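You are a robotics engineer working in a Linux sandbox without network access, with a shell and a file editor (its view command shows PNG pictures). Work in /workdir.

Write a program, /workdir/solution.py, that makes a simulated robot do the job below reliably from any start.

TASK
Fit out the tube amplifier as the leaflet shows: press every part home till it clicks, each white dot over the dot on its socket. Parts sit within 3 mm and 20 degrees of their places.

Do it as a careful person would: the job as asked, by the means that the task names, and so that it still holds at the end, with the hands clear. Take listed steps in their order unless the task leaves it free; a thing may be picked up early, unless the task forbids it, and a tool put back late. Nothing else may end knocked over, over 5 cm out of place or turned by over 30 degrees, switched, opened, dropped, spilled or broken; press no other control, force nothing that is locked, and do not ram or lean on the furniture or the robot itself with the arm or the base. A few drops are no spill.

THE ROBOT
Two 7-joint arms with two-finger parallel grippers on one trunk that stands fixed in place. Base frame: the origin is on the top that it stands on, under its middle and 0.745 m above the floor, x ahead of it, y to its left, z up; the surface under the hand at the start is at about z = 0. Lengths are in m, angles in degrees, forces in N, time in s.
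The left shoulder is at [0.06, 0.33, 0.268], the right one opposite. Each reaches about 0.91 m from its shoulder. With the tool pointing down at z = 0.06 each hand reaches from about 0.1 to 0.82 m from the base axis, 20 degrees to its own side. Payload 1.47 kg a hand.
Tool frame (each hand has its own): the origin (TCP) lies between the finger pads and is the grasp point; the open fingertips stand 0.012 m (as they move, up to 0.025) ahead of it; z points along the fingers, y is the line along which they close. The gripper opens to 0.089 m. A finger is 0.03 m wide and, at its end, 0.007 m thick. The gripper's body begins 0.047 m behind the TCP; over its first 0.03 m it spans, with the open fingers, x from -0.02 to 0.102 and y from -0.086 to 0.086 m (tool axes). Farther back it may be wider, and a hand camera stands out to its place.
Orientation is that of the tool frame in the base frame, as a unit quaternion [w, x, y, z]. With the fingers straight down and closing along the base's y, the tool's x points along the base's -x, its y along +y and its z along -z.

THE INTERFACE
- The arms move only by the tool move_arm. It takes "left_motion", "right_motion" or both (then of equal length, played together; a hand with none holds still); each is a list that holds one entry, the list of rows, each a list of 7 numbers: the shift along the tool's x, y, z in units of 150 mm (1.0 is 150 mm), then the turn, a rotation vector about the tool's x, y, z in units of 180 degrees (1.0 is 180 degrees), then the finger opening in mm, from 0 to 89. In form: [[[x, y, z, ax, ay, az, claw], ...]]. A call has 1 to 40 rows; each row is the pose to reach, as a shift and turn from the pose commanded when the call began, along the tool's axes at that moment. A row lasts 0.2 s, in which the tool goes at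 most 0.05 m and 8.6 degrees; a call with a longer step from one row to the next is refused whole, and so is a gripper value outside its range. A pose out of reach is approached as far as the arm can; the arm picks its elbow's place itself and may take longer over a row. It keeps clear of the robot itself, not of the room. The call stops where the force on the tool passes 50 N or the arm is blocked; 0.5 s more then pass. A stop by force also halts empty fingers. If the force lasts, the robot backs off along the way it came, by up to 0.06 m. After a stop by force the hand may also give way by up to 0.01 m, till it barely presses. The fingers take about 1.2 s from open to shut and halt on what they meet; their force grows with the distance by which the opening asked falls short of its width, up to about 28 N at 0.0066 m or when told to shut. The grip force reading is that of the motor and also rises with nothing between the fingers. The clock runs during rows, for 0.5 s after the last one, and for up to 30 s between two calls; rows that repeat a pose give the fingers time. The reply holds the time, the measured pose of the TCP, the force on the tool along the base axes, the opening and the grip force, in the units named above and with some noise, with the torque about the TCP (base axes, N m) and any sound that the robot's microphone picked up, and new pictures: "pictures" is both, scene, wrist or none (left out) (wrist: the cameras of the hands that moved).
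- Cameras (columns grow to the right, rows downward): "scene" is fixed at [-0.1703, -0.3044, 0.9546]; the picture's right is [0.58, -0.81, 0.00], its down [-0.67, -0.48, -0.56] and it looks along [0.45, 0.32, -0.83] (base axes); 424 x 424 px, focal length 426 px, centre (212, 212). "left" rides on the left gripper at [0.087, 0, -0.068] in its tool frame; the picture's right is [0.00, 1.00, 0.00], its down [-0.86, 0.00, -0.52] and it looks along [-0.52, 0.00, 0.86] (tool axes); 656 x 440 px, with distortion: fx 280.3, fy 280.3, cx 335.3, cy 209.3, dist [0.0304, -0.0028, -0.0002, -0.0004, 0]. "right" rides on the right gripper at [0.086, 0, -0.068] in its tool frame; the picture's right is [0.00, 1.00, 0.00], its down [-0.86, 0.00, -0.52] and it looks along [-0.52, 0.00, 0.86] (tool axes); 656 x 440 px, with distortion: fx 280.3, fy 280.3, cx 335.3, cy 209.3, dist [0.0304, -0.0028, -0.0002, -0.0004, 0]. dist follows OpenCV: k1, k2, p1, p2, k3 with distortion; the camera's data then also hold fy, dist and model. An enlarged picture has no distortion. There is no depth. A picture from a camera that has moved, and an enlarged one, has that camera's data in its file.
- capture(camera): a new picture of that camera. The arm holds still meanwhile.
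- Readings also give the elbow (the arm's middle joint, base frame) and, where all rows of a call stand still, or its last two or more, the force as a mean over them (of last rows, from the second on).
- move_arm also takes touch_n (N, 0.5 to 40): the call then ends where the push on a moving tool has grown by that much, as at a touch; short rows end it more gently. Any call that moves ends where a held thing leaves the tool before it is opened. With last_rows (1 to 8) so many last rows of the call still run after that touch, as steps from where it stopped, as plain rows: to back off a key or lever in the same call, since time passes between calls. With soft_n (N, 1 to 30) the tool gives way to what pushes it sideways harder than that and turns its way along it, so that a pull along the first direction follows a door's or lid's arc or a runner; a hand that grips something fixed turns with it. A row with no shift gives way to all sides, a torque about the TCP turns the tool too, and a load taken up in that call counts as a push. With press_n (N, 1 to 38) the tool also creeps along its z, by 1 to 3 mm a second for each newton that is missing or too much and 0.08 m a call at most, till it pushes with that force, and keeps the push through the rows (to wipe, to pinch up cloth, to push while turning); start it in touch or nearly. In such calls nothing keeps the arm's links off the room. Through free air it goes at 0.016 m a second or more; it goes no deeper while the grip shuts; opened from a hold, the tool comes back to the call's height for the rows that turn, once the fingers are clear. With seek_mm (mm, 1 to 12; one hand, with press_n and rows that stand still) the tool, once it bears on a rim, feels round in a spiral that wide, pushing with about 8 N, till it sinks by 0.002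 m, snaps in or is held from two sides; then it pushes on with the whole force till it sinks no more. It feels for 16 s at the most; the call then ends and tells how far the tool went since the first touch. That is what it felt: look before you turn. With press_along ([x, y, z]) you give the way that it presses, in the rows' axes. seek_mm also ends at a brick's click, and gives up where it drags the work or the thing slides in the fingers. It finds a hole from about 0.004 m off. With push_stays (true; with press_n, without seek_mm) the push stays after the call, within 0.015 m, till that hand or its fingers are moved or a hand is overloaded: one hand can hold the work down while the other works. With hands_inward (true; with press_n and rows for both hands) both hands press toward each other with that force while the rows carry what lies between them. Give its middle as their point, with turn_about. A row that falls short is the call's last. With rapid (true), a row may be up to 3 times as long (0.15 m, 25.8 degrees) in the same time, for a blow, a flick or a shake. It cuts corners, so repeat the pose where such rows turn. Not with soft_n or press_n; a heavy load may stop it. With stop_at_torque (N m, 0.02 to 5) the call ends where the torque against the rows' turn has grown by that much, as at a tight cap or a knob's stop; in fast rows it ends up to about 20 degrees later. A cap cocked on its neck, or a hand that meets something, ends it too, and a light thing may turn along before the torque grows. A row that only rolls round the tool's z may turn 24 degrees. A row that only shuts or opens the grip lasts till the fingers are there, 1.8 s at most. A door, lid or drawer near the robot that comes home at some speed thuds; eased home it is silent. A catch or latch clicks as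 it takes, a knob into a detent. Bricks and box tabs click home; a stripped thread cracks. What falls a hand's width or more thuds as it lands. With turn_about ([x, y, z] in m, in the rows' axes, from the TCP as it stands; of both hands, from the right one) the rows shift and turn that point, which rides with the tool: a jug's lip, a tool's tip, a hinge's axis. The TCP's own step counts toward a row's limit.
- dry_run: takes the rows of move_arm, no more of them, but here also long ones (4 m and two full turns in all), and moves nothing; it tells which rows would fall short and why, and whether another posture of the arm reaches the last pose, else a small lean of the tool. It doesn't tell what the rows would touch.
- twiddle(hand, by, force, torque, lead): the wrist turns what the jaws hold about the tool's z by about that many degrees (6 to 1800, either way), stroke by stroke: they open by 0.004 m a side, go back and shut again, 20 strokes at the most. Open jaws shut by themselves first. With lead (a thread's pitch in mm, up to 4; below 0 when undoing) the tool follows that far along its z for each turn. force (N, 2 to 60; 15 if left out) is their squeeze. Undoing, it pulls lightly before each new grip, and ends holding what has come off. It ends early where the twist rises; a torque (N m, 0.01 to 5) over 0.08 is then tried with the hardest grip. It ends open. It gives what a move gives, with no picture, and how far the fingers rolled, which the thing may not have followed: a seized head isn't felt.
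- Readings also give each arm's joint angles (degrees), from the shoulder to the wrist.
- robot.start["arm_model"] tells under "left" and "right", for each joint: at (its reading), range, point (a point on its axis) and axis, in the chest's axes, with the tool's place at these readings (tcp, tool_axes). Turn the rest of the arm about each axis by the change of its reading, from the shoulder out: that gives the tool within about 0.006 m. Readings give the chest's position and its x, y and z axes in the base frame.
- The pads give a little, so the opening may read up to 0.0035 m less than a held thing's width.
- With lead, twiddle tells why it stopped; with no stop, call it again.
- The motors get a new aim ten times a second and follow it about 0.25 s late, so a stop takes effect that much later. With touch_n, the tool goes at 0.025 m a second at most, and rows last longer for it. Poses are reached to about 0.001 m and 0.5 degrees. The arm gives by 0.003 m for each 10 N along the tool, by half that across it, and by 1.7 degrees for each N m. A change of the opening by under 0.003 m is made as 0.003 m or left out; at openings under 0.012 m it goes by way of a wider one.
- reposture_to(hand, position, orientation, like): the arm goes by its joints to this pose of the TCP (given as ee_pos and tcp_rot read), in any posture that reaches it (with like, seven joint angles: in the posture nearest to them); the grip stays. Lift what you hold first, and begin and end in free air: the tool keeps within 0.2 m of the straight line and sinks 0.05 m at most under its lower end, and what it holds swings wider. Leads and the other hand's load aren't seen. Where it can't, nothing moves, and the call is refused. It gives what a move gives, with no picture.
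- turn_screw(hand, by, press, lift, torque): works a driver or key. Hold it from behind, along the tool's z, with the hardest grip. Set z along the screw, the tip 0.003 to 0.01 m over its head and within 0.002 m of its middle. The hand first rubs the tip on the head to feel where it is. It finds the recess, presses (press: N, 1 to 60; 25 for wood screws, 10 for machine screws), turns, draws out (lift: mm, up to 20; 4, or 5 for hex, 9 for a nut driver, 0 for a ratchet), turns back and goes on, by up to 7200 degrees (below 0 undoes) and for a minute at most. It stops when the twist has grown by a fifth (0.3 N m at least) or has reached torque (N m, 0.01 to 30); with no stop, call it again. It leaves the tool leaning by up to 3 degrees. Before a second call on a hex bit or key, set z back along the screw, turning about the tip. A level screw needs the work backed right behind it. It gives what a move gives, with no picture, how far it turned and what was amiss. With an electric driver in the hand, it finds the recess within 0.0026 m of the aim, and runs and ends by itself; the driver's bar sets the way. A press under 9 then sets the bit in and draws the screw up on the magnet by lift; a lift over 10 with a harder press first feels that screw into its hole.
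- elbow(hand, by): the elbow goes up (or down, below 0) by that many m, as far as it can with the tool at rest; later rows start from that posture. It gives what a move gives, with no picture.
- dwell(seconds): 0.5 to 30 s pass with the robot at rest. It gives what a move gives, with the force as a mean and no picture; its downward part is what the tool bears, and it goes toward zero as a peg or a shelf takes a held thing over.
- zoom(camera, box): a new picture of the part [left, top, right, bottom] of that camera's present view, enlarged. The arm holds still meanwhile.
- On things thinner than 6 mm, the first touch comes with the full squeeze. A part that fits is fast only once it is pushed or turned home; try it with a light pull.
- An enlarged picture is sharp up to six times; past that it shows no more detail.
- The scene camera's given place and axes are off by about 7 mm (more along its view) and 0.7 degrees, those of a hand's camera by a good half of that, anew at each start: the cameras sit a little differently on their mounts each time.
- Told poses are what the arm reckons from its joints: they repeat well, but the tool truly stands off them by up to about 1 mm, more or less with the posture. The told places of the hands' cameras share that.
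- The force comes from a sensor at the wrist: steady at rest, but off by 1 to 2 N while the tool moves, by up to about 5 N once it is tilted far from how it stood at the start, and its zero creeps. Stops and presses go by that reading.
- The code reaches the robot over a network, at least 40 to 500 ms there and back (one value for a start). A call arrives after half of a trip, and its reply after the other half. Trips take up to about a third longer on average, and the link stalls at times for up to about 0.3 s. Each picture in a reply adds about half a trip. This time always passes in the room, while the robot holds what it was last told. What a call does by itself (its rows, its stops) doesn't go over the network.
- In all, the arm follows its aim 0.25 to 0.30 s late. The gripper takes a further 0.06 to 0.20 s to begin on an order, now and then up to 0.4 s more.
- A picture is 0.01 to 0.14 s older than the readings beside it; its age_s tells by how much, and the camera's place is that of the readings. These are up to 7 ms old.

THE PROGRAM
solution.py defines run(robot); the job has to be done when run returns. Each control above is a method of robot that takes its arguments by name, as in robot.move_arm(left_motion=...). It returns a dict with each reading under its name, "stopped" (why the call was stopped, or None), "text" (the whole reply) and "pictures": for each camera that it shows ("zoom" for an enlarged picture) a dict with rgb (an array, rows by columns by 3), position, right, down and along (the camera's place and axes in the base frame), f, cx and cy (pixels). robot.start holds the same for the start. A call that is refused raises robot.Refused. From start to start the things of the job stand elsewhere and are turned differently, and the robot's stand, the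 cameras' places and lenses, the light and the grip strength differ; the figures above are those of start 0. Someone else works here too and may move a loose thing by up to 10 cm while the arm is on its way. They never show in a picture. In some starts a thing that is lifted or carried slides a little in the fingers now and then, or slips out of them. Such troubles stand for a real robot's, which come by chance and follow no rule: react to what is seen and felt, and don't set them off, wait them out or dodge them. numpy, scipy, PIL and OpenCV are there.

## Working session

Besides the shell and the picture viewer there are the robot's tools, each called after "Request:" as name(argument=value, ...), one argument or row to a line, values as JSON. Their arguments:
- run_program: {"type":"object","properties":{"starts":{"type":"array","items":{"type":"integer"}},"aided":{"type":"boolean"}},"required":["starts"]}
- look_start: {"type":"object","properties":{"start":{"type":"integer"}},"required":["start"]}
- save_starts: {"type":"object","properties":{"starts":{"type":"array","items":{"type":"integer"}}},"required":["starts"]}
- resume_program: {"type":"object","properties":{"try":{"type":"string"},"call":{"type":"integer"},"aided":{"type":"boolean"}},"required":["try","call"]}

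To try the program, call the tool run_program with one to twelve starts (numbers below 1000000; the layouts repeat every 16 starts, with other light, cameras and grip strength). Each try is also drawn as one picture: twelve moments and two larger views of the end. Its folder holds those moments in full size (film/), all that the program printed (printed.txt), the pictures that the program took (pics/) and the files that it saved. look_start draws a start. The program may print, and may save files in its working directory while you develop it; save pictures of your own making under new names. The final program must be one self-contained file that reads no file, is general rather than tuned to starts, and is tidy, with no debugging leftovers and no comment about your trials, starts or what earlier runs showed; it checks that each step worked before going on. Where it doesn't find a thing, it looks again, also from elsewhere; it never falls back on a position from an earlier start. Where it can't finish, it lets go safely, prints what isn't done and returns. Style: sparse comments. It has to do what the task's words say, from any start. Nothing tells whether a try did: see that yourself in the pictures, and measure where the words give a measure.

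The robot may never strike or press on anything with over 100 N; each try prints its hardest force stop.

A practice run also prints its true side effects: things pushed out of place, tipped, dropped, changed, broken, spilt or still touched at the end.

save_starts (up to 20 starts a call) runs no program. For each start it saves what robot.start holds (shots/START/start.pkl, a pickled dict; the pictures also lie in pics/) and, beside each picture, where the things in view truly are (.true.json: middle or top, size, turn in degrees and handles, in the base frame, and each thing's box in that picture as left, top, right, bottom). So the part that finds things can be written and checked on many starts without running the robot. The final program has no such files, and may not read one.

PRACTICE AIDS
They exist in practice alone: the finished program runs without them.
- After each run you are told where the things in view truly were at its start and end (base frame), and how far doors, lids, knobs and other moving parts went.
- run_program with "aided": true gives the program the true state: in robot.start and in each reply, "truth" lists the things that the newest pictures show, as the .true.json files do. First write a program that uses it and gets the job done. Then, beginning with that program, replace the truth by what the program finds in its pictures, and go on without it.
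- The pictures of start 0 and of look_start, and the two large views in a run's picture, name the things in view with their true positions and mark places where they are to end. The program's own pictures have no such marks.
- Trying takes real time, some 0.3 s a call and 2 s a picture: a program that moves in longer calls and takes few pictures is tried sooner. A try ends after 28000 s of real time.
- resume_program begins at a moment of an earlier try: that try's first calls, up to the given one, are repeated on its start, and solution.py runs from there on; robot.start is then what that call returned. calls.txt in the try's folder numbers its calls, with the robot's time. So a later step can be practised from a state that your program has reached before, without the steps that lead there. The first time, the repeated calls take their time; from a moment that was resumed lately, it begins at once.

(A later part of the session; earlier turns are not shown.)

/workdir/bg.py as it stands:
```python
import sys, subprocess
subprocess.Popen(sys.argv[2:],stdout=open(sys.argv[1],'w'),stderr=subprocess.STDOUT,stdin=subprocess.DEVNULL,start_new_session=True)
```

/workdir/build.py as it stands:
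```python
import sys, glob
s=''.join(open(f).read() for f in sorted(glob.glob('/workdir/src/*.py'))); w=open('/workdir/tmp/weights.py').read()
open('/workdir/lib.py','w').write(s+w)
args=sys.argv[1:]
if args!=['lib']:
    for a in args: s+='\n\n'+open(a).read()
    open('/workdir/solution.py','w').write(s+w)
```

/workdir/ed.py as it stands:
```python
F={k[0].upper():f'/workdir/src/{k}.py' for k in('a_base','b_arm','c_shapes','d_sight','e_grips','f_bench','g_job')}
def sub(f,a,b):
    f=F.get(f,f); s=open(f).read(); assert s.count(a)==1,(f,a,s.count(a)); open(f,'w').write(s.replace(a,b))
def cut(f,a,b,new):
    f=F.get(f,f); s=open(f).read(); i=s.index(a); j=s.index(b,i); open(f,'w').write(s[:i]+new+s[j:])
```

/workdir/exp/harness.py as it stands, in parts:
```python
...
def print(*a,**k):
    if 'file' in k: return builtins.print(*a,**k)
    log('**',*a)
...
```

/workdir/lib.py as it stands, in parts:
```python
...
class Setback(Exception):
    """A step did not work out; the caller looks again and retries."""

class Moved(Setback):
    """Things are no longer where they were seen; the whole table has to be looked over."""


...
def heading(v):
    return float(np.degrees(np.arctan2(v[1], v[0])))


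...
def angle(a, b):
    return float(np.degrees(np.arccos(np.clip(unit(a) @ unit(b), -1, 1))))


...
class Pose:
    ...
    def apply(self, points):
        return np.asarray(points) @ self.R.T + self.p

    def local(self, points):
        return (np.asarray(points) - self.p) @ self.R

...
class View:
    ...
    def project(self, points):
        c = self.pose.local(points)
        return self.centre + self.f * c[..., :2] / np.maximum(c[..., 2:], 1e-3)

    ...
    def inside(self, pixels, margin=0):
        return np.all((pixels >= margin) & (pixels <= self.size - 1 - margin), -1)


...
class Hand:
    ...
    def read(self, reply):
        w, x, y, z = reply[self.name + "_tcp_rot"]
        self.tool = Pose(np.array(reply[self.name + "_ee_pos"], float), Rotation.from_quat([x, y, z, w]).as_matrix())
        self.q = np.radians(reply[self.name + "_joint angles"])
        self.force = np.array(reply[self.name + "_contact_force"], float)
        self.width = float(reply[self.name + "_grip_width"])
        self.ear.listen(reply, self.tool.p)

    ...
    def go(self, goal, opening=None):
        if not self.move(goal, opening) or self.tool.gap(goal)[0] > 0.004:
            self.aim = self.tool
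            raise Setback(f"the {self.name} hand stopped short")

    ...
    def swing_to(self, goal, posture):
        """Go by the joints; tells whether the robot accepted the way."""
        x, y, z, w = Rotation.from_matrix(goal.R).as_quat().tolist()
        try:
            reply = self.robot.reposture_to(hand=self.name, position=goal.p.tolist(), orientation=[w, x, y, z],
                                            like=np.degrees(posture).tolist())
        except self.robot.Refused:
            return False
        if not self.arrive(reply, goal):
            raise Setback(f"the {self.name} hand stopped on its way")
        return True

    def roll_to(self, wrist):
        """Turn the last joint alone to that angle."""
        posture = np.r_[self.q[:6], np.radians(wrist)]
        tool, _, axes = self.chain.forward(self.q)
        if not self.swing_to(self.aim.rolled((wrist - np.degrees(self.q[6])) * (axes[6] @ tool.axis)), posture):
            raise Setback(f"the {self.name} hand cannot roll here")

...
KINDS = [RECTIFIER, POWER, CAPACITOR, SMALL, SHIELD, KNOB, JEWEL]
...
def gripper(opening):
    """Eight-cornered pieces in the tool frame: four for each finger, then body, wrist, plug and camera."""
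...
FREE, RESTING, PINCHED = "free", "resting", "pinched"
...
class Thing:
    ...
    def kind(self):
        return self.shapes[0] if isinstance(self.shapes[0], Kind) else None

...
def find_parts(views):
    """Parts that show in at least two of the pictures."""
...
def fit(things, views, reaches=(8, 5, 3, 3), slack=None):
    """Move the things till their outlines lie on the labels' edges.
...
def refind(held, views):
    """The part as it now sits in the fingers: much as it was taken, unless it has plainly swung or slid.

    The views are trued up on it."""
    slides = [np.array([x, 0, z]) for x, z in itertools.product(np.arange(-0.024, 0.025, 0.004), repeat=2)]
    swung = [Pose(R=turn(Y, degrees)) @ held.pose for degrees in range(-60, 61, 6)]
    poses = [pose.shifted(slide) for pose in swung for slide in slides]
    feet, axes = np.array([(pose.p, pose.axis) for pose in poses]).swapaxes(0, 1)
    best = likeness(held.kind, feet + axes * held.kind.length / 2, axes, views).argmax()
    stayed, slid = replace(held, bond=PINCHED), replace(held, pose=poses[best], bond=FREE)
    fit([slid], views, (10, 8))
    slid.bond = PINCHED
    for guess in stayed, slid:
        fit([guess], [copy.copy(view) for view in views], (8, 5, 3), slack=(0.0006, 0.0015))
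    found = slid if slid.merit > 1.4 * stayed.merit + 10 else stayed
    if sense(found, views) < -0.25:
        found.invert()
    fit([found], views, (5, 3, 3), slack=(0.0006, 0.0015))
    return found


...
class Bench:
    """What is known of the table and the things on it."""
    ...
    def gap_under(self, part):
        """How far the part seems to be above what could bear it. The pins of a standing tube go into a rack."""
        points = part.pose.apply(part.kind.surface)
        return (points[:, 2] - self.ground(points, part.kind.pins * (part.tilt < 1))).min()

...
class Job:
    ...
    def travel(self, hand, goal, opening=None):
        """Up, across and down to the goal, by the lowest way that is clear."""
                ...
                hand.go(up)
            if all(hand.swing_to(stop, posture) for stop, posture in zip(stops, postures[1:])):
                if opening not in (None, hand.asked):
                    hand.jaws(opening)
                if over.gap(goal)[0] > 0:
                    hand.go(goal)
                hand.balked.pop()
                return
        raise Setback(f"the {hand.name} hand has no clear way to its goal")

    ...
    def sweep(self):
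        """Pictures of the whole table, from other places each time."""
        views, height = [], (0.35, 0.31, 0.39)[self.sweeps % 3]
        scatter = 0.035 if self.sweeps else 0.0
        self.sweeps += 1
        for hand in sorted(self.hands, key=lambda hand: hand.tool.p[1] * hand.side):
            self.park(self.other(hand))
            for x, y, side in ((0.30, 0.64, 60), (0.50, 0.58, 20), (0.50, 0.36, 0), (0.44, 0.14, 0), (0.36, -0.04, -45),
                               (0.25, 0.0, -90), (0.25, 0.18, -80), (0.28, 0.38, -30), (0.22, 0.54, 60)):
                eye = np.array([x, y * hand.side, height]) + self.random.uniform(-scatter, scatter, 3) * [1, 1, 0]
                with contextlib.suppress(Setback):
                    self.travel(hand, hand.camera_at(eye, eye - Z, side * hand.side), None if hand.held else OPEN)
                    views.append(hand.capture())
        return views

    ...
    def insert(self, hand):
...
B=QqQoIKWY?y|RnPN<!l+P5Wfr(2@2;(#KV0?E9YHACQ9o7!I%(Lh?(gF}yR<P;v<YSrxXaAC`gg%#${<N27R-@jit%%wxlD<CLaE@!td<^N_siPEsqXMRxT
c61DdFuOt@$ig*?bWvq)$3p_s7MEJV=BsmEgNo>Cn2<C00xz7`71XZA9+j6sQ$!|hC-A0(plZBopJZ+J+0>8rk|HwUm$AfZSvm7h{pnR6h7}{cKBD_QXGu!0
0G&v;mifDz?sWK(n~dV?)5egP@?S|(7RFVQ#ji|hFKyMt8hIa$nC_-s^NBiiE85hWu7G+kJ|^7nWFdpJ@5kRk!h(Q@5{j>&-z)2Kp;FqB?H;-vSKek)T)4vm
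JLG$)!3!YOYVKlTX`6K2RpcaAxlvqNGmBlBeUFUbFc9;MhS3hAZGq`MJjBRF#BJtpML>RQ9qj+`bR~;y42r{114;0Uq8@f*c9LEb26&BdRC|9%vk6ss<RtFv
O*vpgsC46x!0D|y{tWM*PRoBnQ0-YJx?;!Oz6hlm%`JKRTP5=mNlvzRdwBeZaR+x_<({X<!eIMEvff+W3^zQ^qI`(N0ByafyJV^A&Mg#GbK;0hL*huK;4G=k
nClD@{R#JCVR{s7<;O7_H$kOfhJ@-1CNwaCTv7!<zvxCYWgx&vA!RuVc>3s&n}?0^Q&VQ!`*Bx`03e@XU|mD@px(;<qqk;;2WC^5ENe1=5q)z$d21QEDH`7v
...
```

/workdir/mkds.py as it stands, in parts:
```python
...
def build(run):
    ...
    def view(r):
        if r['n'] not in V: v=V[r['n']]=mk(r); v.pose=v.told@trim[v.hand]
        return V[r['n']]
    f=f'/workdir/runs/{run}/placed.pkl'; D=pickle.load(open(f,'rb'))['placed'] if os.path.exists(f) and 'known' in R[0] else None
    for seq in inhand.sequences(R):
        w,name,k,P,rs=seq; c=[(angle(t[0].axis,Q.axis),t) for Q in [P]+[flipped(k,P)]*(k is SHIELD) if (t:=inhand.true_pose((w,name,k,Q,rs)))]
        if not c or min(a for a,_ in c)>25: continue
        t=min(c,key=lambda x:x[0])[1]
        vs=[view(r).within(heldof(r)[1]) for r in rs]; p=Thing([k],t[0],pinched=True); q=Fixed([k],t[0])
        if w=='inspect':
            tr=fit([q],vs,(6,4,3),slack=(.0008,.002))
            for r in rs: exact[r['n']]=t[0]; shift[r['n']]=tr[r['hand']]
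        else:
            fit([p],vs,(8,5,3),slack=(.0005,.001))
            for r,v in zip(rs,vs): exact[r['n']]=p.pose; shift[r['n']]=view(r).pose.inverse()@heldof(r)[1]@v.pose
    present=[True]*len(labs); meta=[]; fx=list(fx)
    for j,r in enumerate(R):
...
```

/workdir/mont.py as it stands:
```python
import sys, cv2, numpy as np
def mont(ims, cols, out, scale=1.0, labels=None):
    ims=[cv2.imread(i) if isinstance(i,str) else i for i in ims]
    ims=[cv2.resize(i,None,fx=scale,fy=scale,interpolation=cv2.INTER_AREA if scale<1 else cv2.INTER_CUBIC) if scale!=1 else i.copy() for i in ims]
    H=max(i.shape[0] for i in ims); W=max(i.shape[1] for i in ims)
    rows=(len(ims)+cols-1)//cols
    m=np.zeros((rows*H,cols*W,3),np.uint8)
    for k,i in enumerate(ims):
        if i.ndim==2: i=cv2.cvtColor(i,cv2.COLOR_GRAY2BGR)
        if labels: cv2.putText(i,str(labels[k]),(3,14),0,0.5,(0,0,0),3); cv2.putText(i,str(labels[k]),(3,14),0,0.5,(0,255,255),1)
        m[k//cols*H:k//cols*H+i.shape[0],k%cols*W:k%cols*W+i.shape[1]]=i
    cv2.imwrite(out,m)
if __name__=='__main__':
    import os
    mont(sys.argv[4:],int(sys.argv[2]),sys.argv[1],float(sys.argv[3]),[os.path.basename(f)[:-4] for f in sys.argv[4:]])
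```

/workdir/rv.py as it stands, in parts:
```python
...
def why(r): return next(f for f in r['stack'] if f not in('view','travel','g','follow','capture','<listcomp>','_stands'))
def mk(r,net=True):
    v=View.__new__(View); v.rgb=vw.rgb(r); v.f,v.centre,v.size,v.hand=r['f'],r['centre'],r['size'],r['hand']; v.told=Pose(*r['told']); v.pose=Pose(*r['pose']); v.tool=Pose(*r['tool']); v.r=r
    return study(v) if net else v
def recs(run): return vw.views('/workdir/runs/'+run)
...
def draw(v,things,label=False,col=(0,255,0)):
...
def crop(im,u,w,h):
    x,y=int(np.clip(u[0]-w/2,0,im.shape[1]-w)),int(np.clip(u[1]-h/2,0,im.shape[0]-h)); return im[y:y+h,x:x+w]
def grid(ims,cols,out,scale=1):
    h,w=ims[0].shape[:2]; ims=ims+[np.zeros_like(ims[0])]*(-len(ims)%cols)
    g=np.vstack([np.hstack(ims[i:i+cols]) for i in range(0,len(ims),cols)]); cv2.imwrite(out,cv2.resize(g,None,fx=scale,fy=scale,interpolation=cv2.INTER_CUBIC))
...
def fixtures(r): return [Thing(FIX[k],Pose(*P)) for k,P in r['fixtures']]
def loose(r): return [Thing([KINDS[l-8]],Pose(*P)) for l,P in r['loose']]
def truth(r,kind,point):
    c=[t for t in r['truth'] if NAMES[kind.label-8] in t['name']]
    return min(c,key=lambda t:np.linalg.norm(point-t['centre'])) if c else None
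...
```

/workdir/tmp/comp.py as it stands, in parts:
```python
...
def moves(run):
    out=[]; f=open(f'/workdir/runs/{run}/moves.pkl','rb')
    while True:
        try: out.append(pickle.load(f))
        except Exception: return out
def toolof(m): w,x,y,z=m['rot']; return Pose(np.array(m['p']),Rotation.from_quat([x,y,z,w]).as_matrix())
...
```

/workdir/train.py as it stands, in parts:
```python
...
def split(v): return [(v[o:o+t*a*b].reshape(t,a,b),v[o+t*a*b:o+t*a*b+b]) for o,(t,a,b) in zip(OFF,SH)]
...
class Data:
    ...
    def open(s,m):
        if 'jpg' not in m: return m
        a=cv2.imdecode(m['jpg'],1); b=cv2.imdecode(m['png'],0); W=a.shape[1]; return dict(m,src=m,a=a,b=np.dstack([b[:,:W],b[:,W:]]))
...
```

View /workdir/tmp/o.png

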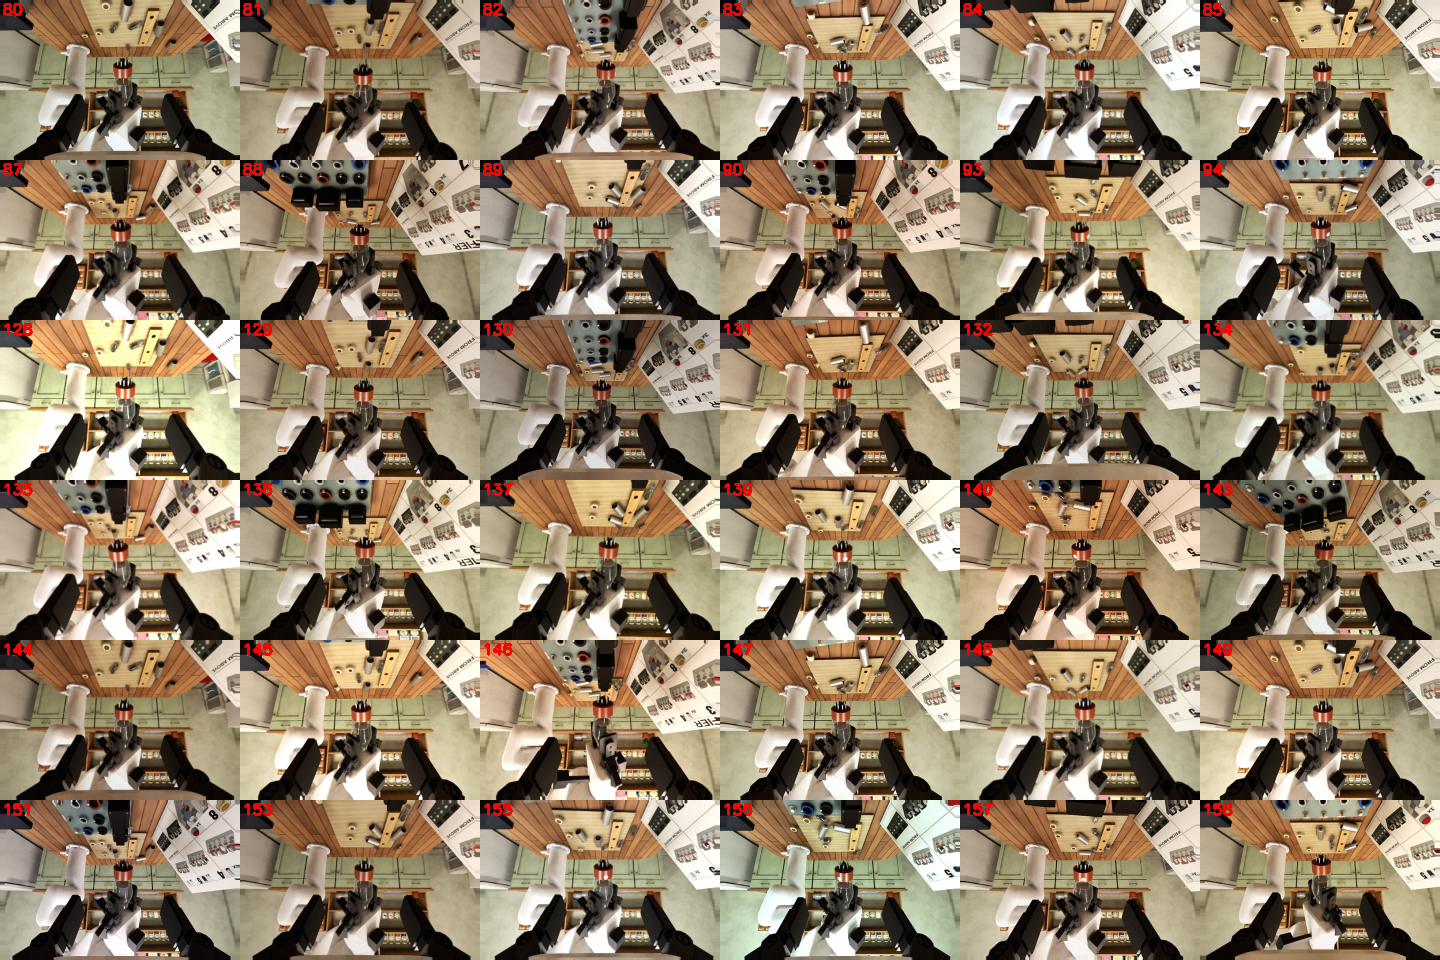

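```bash
cd /workdir && export OMP_NUM_THREADS=1 && python3 - <<'EOF'
from ed import *
sub('mkds.py','pinched=True','bond=PINCHED')
sub('A','''class Moved(Setback):''','''class Blocked(Setback):
    """A hand cannot get to where it was to go."""


class Moved(Setback):''')
sub('B','raise Setback(f"the {self.name} hand stopped short")','raise Blocked(f"the {self.name} hand stopped short")')
sub('B','raise Setback(f"the {self.name} hand stopped on its way")','raise Blocked(f"the {self.name} hand stopped on its way")')
sub('B','raise Setback(f"the {self.name} hand cannot roll here")','raise Blocked(f"the {self.name} hand cannot roll here")')
sub('G','raise Setback(f"the {hand.name} hand has no clear way to its goal")','raise Blocked(f"the {hand.name} hand has no clear way to its goal")')
s=open(F['G']).read(); print(s.count('suppress(Setback)')); s=s.replace('''with contextlib.suppress(Setback):
                    self.travel(hand, hand.camera_at''','''with contextlib.suppress(Blocked):
                    self.travel(hand, hand.camera_at''').replace('''with contextlib.suppress(Setback):
                self.travel(hand, about)''','''with contextlib.suppress(Blocked):
                self.travel(hand, about)'''); open(F['G'],'w').write(s)
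EOF
python3 build.py lib; A=$(ls runs | grep ^034 | tr '\n' ' '); B=$(ls runs | grep ^037 | tr '\n' ' '); python3 bg.py tmp/mk1.log python3 mkds.py $A; python3 bg.py tmp/mk2.log python3 mkds.py $B
show(){ awk -v a=$2 -v b=$3 '{n=substr($1,2)+0} n>=a&&n<=b' runs/037_start$1/log.txt | cut -c1-${4:-170}; echo; }; show 144 600 631; show 145 590 646; show 146 50 143; show 146 304 319
```

```text
3
[605 859s]     refind [-0.9 -1.3 -1.4 -0.2  0.1 -1.4] 0.67 84
[605 859s]     held foot [-1.1 -1.3 54.9] tilt [0.8 1.4] 0.67
[605 859s]     held true-est [-0.2 -0.9 -0.3] tilt 45 44 yaw -122.0 -101
[605 859s] insert left
[611 872s]     recheck [(np.float64(0.92), 596, np.float64(2.3))]
[614 875s]     seat left (0, -0.04) try 1 tool x -68 chassis 177 lean 1.6
[614 875s]     hover true-est [ 0.1 -0.1 -0.7] tilt 1 0 yaw -90.0 -83
[626 887s]     heard: snap
[626 887s]     bear 60.2:0 58.0:0 55.6:0 53.8:0 52.4:0 50.4:1 50.2:5 50.1:8 50.0:12~1.1 49.0:14~1.1
[627 888s]     pushed small tube None clicks 1 F [-3.9 -1.1  1.9] off base [0.5 1. ] tool [-0.7 -0.9] z 0.5
[627 888s]     home true-est [0.6 0.2 0. ] tilt 0 0 yaw -90.0 177
[629 891s] fetch small tube
[629 891s] ** Setback: no loose small tube is in sight
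[630 893s] survey

[590 851s]     pushed small tube None clicks 1 F [ 1.9 -2.8  0.1] off base [1.1 1.2] tool [ 0.4 -1.6] z 1.0
[590 851s]     home true-est [1.1 0.3 0. ] tilt 0 0 yaw -135.0 -91
[592 854s] fetch small tube
[599 865s] take right [460.  -3.  11.] 
[604 875s] ** Setback: the fingers met something beside the small tube
[605 878s] fetch small tube
[613 890s] take right [ 385. -118.   21.] 
[619 900s]     grip right shift cost 3.5 lean 2 w 57.0 open 73 F [ 0.6 -0.2 -0.1]
[619 900s]     before true-est [ 0.1 -0.   0. ] tilt 90 92 yaw 180.0 0
[620 902s]     width 56.8 force [ 0.4 -0.2  0.2]
[621 904s] set_down right
[628 916s] fetch small tube
[636 930s] take right [461.  -4.  12.] 
[642 942s]     grip right waist cost 3.0 lean 22 w 20.8 open 31 F [-0.3  0.2 -0.3]
[642 942s]     before true-est [-1.9  0.4 -1.6] tilt 90 82 yaw -1.0 89
[643 943s]     width 20.9 force [ 0.1 -0.3  0.4]
[644 945s]    STOPPED stopped in row 6 (right hand): the held thing left the tool; the commanded pose is now the measured one
[645 946s] ** Setback: the small tube slipped out of the fingers
[646 948s] survey

[50 73s]     grip left waist cost 0.4 lean 8 w 31.3 open 47 F [0.  0.3 0.1]
[50 73s]     before true-est [0.9 0.9 0.3] tilt 87 87 yaw -18.0 -24
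[51 74s]     width 32.4 force [0.  0.3 0.1]
[52 76s] pass_over left
[53 78s]    STOPPED stopped in row 6 (left hand): the held thing left the tool; the commanded pose is now the measured one
[54 78s]     short left [513. 255. 196.] goal [513. 255. 216.] turn 0 q [array([  11.,    5.,    0.,  116.,   -5.,   66., -101.]), array([-38., -21.,  -2., 120.,  -1.,  8
[54 78s]     travel left [513. 255. 196.] goal [320.  56. 265.] [-0.  -0.7 -0.7] q [  11.    5.    0.  116.   -5.   66. -101.]
[54 78s] ** Setback: the rectifier tube slipped out of the fingers
[54 78s] survey
[129 164s]     travel left [258. 384. 298.] goal [160. 480. 298.] [ 0.2  0.3 -0.9] q [-34. -69.  -1. 155.  17.  85. -65.]
[129 164s]     found [1, 4, 1, 3, 3, 3, 1] fix [(0, np.float64(0.96)), (2, np.float64(0.96)), (1, np.float64(0.95)), (3, np.float64(0.76))] trim [[-0.5, 1.1, 8.2], [-1.6,
[129 164s] fetch rectifier tube
[136 185s]     recheck [(np.float64(0.67), 130, np.float64(2.8)), (np.float64(0.89), 8, np.float64(2.2)), (np.float64(0.97), 403, np.float64(0.3))]
[136 185s] take left [534. 230.  19.] 
[142 198s] ** Setback: the fingers met something beside the rectifier tube
[143 200s] fetch rectifier tube

[304 458s]     refind [-0.1 -0.3 -0.9 -0.4 -0.1 -0.9] 0.44 213
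[304 458s]     held foot [-0.1  0.  81.5] tilt [ 0. -0.] 0.93
[304 458s]     held true-est [0.1 0.1 0.9] tilt 45 45 yaw -28.0 141
[304 458s] ** Setback: the rectifier tube does not show clearly in the fingers
[304 458s] set_down left
[305 460s]    REFUSED reposture_to it found no way there; nothing moved [0.35997838433761425, -0.2599999999999979, 0.26146574678246537] [  63.   44.    0.   48.   -0.   8
[312 478s] fetch rectifier tube
[318 489s]     recheck [(np.float64(0.93), 631, np.float64(0.6)), (np.float64(0.96), 323, np.float64(0.4)), (np.float64(0.9), 111, np.float64(1.8))]
[318 489s] ** Setback: the rectifier tube is not where it was
[318 489s] fetch rectifier tube
[318 489s] ** Setback: no loose rectifier tube is in sight
[318 489s] survey
```

```bash
cd /workdir && export OMP_NUM_THREADS=1 && grep found runs/037_start144/log.txt | cut -c1-60; cat tmp/comp.py | head -20; cat > tmp/met2.py <<'EOF'
import sys; sys.path.insert(0,'/workdir'); sys.path.insert(0,'/workdir/tmp')
from rv import *
from comp import moves,toolof
ims=[]
for arg in sys.argv[2:]:
    s,n=arg.split(':'); run=sys.argv[1]+'_start'+s; n=int(n); R=[r for r in recs(run) if r['n']<=n][-3:]; M=[m for m in moves(run) if R[-1]['n']<m['n']<=n]
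    for m in M: T=toolof(m); G=Pose(*m['goal']); print(arg,m['n'],'to goal (tool axes)',T.local(G.p)*1000,'F',np.array(m['F']),'M',100*np.array(m['M']),'w',m['w'],str(m['stopped'])[:50],'lean %.0f'%angle(T.axis,-Z))
    T=toolof(M[-1]); L=loose(R[-1]); p=min(L,key=lambda p:np.linalg.norm(p.middle-T.p)); t=truth(R[-1],p.kind,p.middle); print('   part',p.middle*1000,round(p.tilt),t['centre'],t['tilt'],t['yaw'],round(heading(p.pose.axis)),'in tool',T.local(p.middle)*1000,T.local(t['centre'])*1000)
    for r in R:
        v=mk(r); im=draw(v,[p]+fixtures(r)[:3])
        for piece in gripper(M[0]['w'])[0:8:4]+gripper(M[0]['w'])[1:8:4]: cv2.polylines(im,[cv2.convexHull(v.project(T.apply(piece)).astype(np.int32))],True,(255,0,255))
        ims.append(crop(im,v.project(p.middle),260,220))
grid(ims,3,'/workdir/tmp/o.png',1.5)
EOF
python3 tmp/met2.py 037 145:604 146:142 153:1030 155:519
```

```text
[38 48s]     found [1, 4, 2, 3, 3, 3, 1] fix [(0, np.float64
[668 936s]     found [0, 0, 0, 1, 3, 3, 1] fix [(0, np.float
import sys; sys.path.insert(0,'/workdir')
from rv import *
import collections
def moves(run):
    out=[]; f=open(f'/workdir/runs/{run}/moves.pkl','rb')
    while True:
        try: out.append(pickle.load(f))
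        except Exception: return out
def toolof(m): w,x,y,z=m['rot']; return Pose(np.array(m['p']),Rotation.from_quat([x,y,z,w]).as_matrix())
if __name__=='__main__':
  G=collections.defaultdict(list)
  for m in moves('031_start0'):
    if m['tag']: G[m['tag']].append(m)
  for k in [('left',1),('left',2),('right',1)]:
    print(k,G[k][0]['q'])
    for m in G[k]:
        T=toolof(m); A=Pose(*m['goal']); print((A.p-G[k][0]['goal'][0])*1000,'d',(T.p-A.p)*1000,'r',np.degrees(rotvec(T.R@A.R.T)),'F',m['F'],'M',m['M'],m['stopped'] or '')
145:604 604 to goal (tool axes) [-0.7 -0.8  5.3] F [-0.2 -0.2 -0.6] M [0. 1. 0.] w 0.0368 stopped in row 11 (right hand): the force on the t lean 15
   part [460.4  -3.   11.2] 93 [0.459, -0.003, 0.011] 90 -1.0 179 in tool [15.8 -0.5 37.3] [17.1 -0.5 37.8]
146:142 142 to goal (tool axes) [-1.8 -0.2 14.4] F [0.2 0.3 0. ] M [-3.  3. -1.] w 0.0473 stopped in row 9 (left hand): the force on the too lean 8
   part [534.4 230.4  18.9] 85 [0.535, 0.231, 0.019] 87 152.0 60 in tool [-29.7  -0.1  31.8] [-30.5  -0.3  31.6]
153:1030 1027 to goal (tool axes) [-0.2  0.3  0.2] F [-0.5 -0.2 -0.3] M [ 1. -9.  1.] w 0.0412 None lean 0
153:1030 1028 to goal (tool axes) [-0.1  0.4  0.3] F [ 0.1  0.2 -0.1] M [-3. -2.  1.] w 0.0412 None lean 0
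153:1030 1029 to goal (tool axes) [-0.1  0.4  0.3] F [-0.2  0.4  0.1] M [-7. -6.  1.] w 0.0 None lean 0
153:1030 1030 to goal (tool axes) [-0.1  0.5  0.3] F [ 0.   0.1 -0.1] M [-1. -2.  1.] w 0.04 None lean 0
   part [ 262.2 -190.8   18.5] 0 [0.192, -0.013, 0.012] 87 9.0 113 in tool [-0.1  0.2 19.7] [-191.   -11.4   26.6]
155:519 516 to goal (tool axes) [ 0.4  0.3 -0.1] F [ 0.   0.1 -0.3] M [-2.  1. -1.] w 0.0365 None lean 9
155:519 517 to goal (tool axes) [-0.  -0.2  0.4] F [ 0.4 -0.2 -0.1] M [ 2.  6. -2.] w 0.0365 None lean 9
155:519 518 to goal (tool axes) [ 0.  -0.3  0.4] F [ 0.2 -0.3 -0.2] M [ 3.  4. -2.] w 0.0 None lean 9
155:519 519 to goal (tool axes) [ 0.  -0.3  0.4] F [ 0.2  0.  -0.2] M [ 0.  3. -2.] w 0.0367 None lean 9
   part [ 452.3 -163.7   11.8] 95 [0.451, -0.163, 0.01] 90 4.0 -86 in tool [-17.   -0.3  21.3] [-16.4  -1.3  23.3]
```

View /workdir/tmp/o.png

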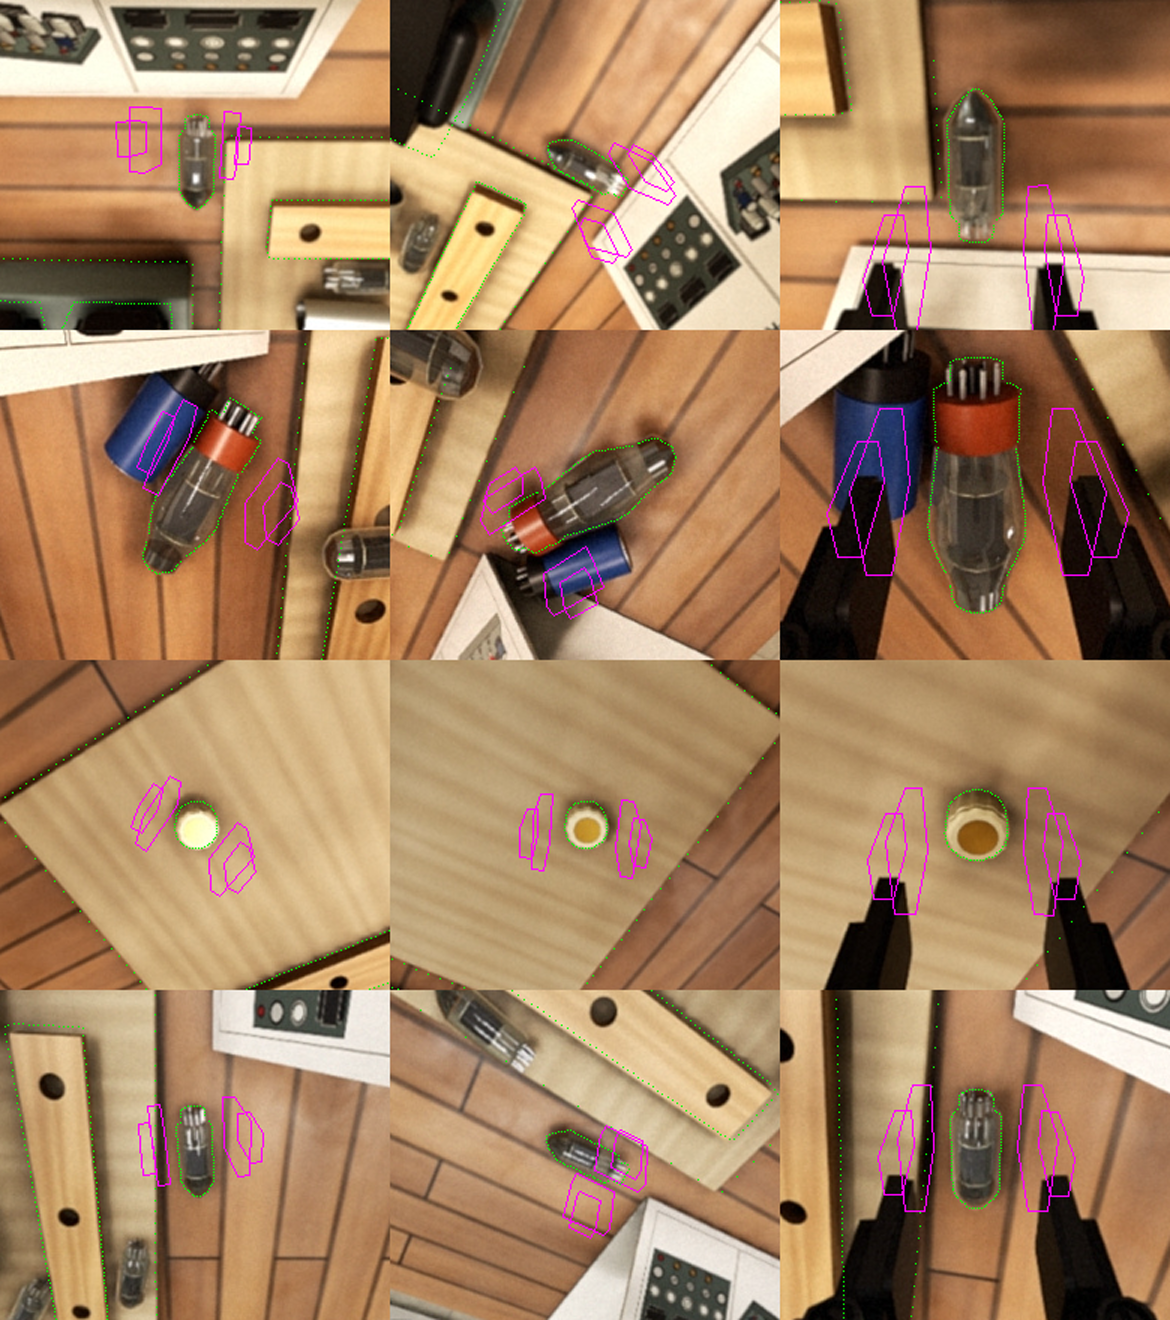

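```bash
cd /workdir && export OMP_NUM_THREADS=1 && cat > tmp/dbg.py <<'EOF'
import sys; sys.path.insert(0,'/workdir'); sys.path.insert(0,'/workdir/tmp')
from rv import *
R=list(recs('037_start146')); S=[r for r in R if 54<r['n']<=129 and why(r)=='sweep']; nx=[r for r in R if r['n']>129][0]
V=[mk(r) for r in S]; B=Bench([]); B.fixtures=fixtures(nx); T=[t for t in nx['truth'] if 'capacitor' in t['name']]; print([(t['centre'],t['tilt']) for t in T]); c=np.array([t['centre'] for t in T if t['centre'][0]>.45][0])
for views in (V[:18],V):
    F=[p for p in find_parts(views) if np.linalg.norm(p.middle-c)<.07]
    for p in F:
        a=p.middle,p.tilt; fit([p],views,(10,8,5,5,3,3)); print(len(views),p.kind.name,a[0]*1000,round(a[1]),p.middle*1000,round(p.tilt),p.matched,round(p.support,2),round(1000*B.gap_under(p),1))
ims=[]
for v in V:
    u=v.project(c)
    if v.inside(u,0) and v.pose.local(c)[2]>0: ims+=[crop(draw(v,F,l),u,110,110) for l in (0,1)]
grid(ims[:48],12,'/workdir/tmp/o.png',1.2)
print([ (t.kind.name,(t.middle*1000).round()) for t in loose(nx) if np.linalg.norm(t.middle-c)<.08])
R=list(recs('037_start144'))
last=None
for r in R:
    n=[sum(l==k.label for l,_ in r['loose']) for k in KINDS]
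    if n!=last: print(r['n'],why(r),''.join(map(str,n)),end=' | '); last=n
EOF
python3 tmp/dbg.py
```

```text
[([0.551, 0.186, 0.016], 90), ([0.267, 0.344, 0.027], 90)]
18 rectifier tube [539.3 228.1  10.8] 70 [535.2 230.5  16.8] 81 241 0.6 -5.1
18 rectifier tube [517.1 194.9  29.1] 121 [517.1 194.9  29.7] 121 69 0.2 -3.5
18 capacitor [555.2 193.8  15.3] 40 [561.7 194.8   0.5] 13 69 0.27 -36.2
35 rectifier tube [536.2 225.4  11.8] 101 [534.3 230.6  18.5] 86 622 0.75 0.1
35 capacitor [547.  186.2  22. ] 125 [544.7 187.9  25. ] 106 222 0.49 1.0
35 rectifier tube [528.3 218.5   5.9] 127 [533.5 223.4   8.3] 111 276 0.4 -17.7
35 rectifier tube [543.2 221.5  24.1] 99 [534.4 230.5  18.9] 86 607 0.74 0.4
[('rectifier tube', array([534., 231.,  19.]))]
3 sweep 0000000 | 41 look 1423331 | 56 pass_over 0423331 | 129 inspect 0323331 | 173 take 0322331 | 182 inspect 0222331 | 238 pass_over 0122331 | 305 pass_over 0022331 | 387 pass_over 0012331 | 453 take 0012311 | 462 pass_over 0002311 | 524 take 0002331 | 533 pass_over 0001331 | 591 pass_over 0000331 | 671 look 0001331 | 686 pass_over 0000331 | 734 take 0000431 | 743 pass_over 0000331 | 791 take 0000231 | 800 pass_over 0000131 | 857 pass_over 0000031 | 966 take_aim 0000021 | 1011 take_aim 0000011 | 1079 take_aim 0000001 | 1150 take_aim 0000000 | 
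```

View /workdir/tmp/o.png

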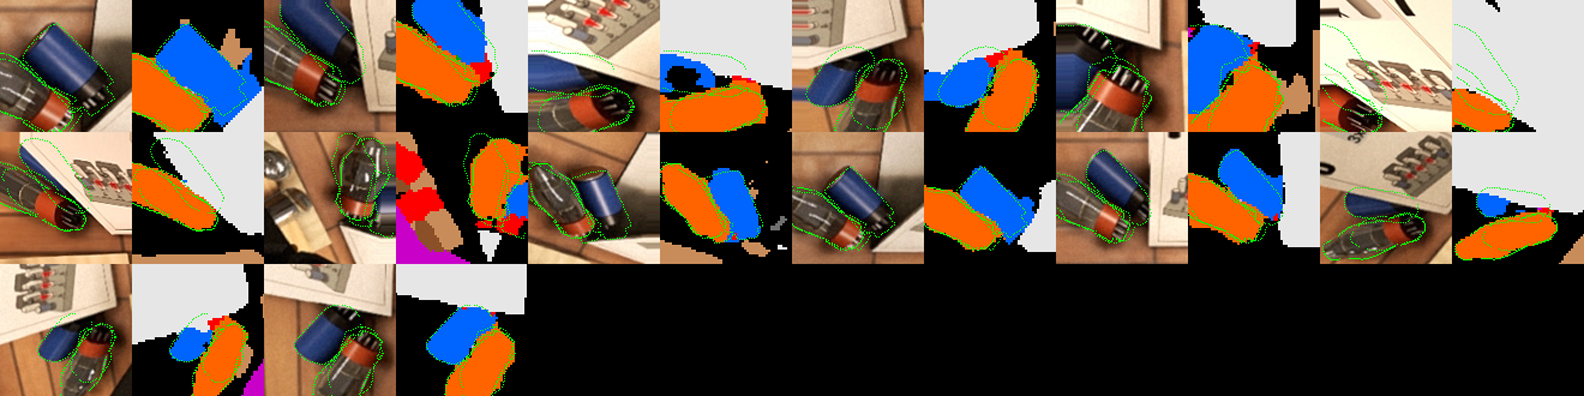

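```bash
cd /workdir; tail -3 tmp/mk1.log tmp/mk2.log; ls ds | grep -c b03; ps aux | grep python | head; free -m; wc -l src/*
```

```text
24
agent    10034  0.0  0.0   4320  2644 ?        S    10:56   0:00 grep python
               total        used        free      shared  buff/cache   available
Mem:            3984        1342        1688          13        1216        2642
Swap:              0           0           0
  121 src/a_base.py
  273 src/b_arm.py
  173 src/c_shapes.py
  398 src/d_sight.py
  195 src/e_grips.py
  122 src/f_bench.py
  637 src/g_job.py
 1919 totaltail: option used in invalid context -- 3
```

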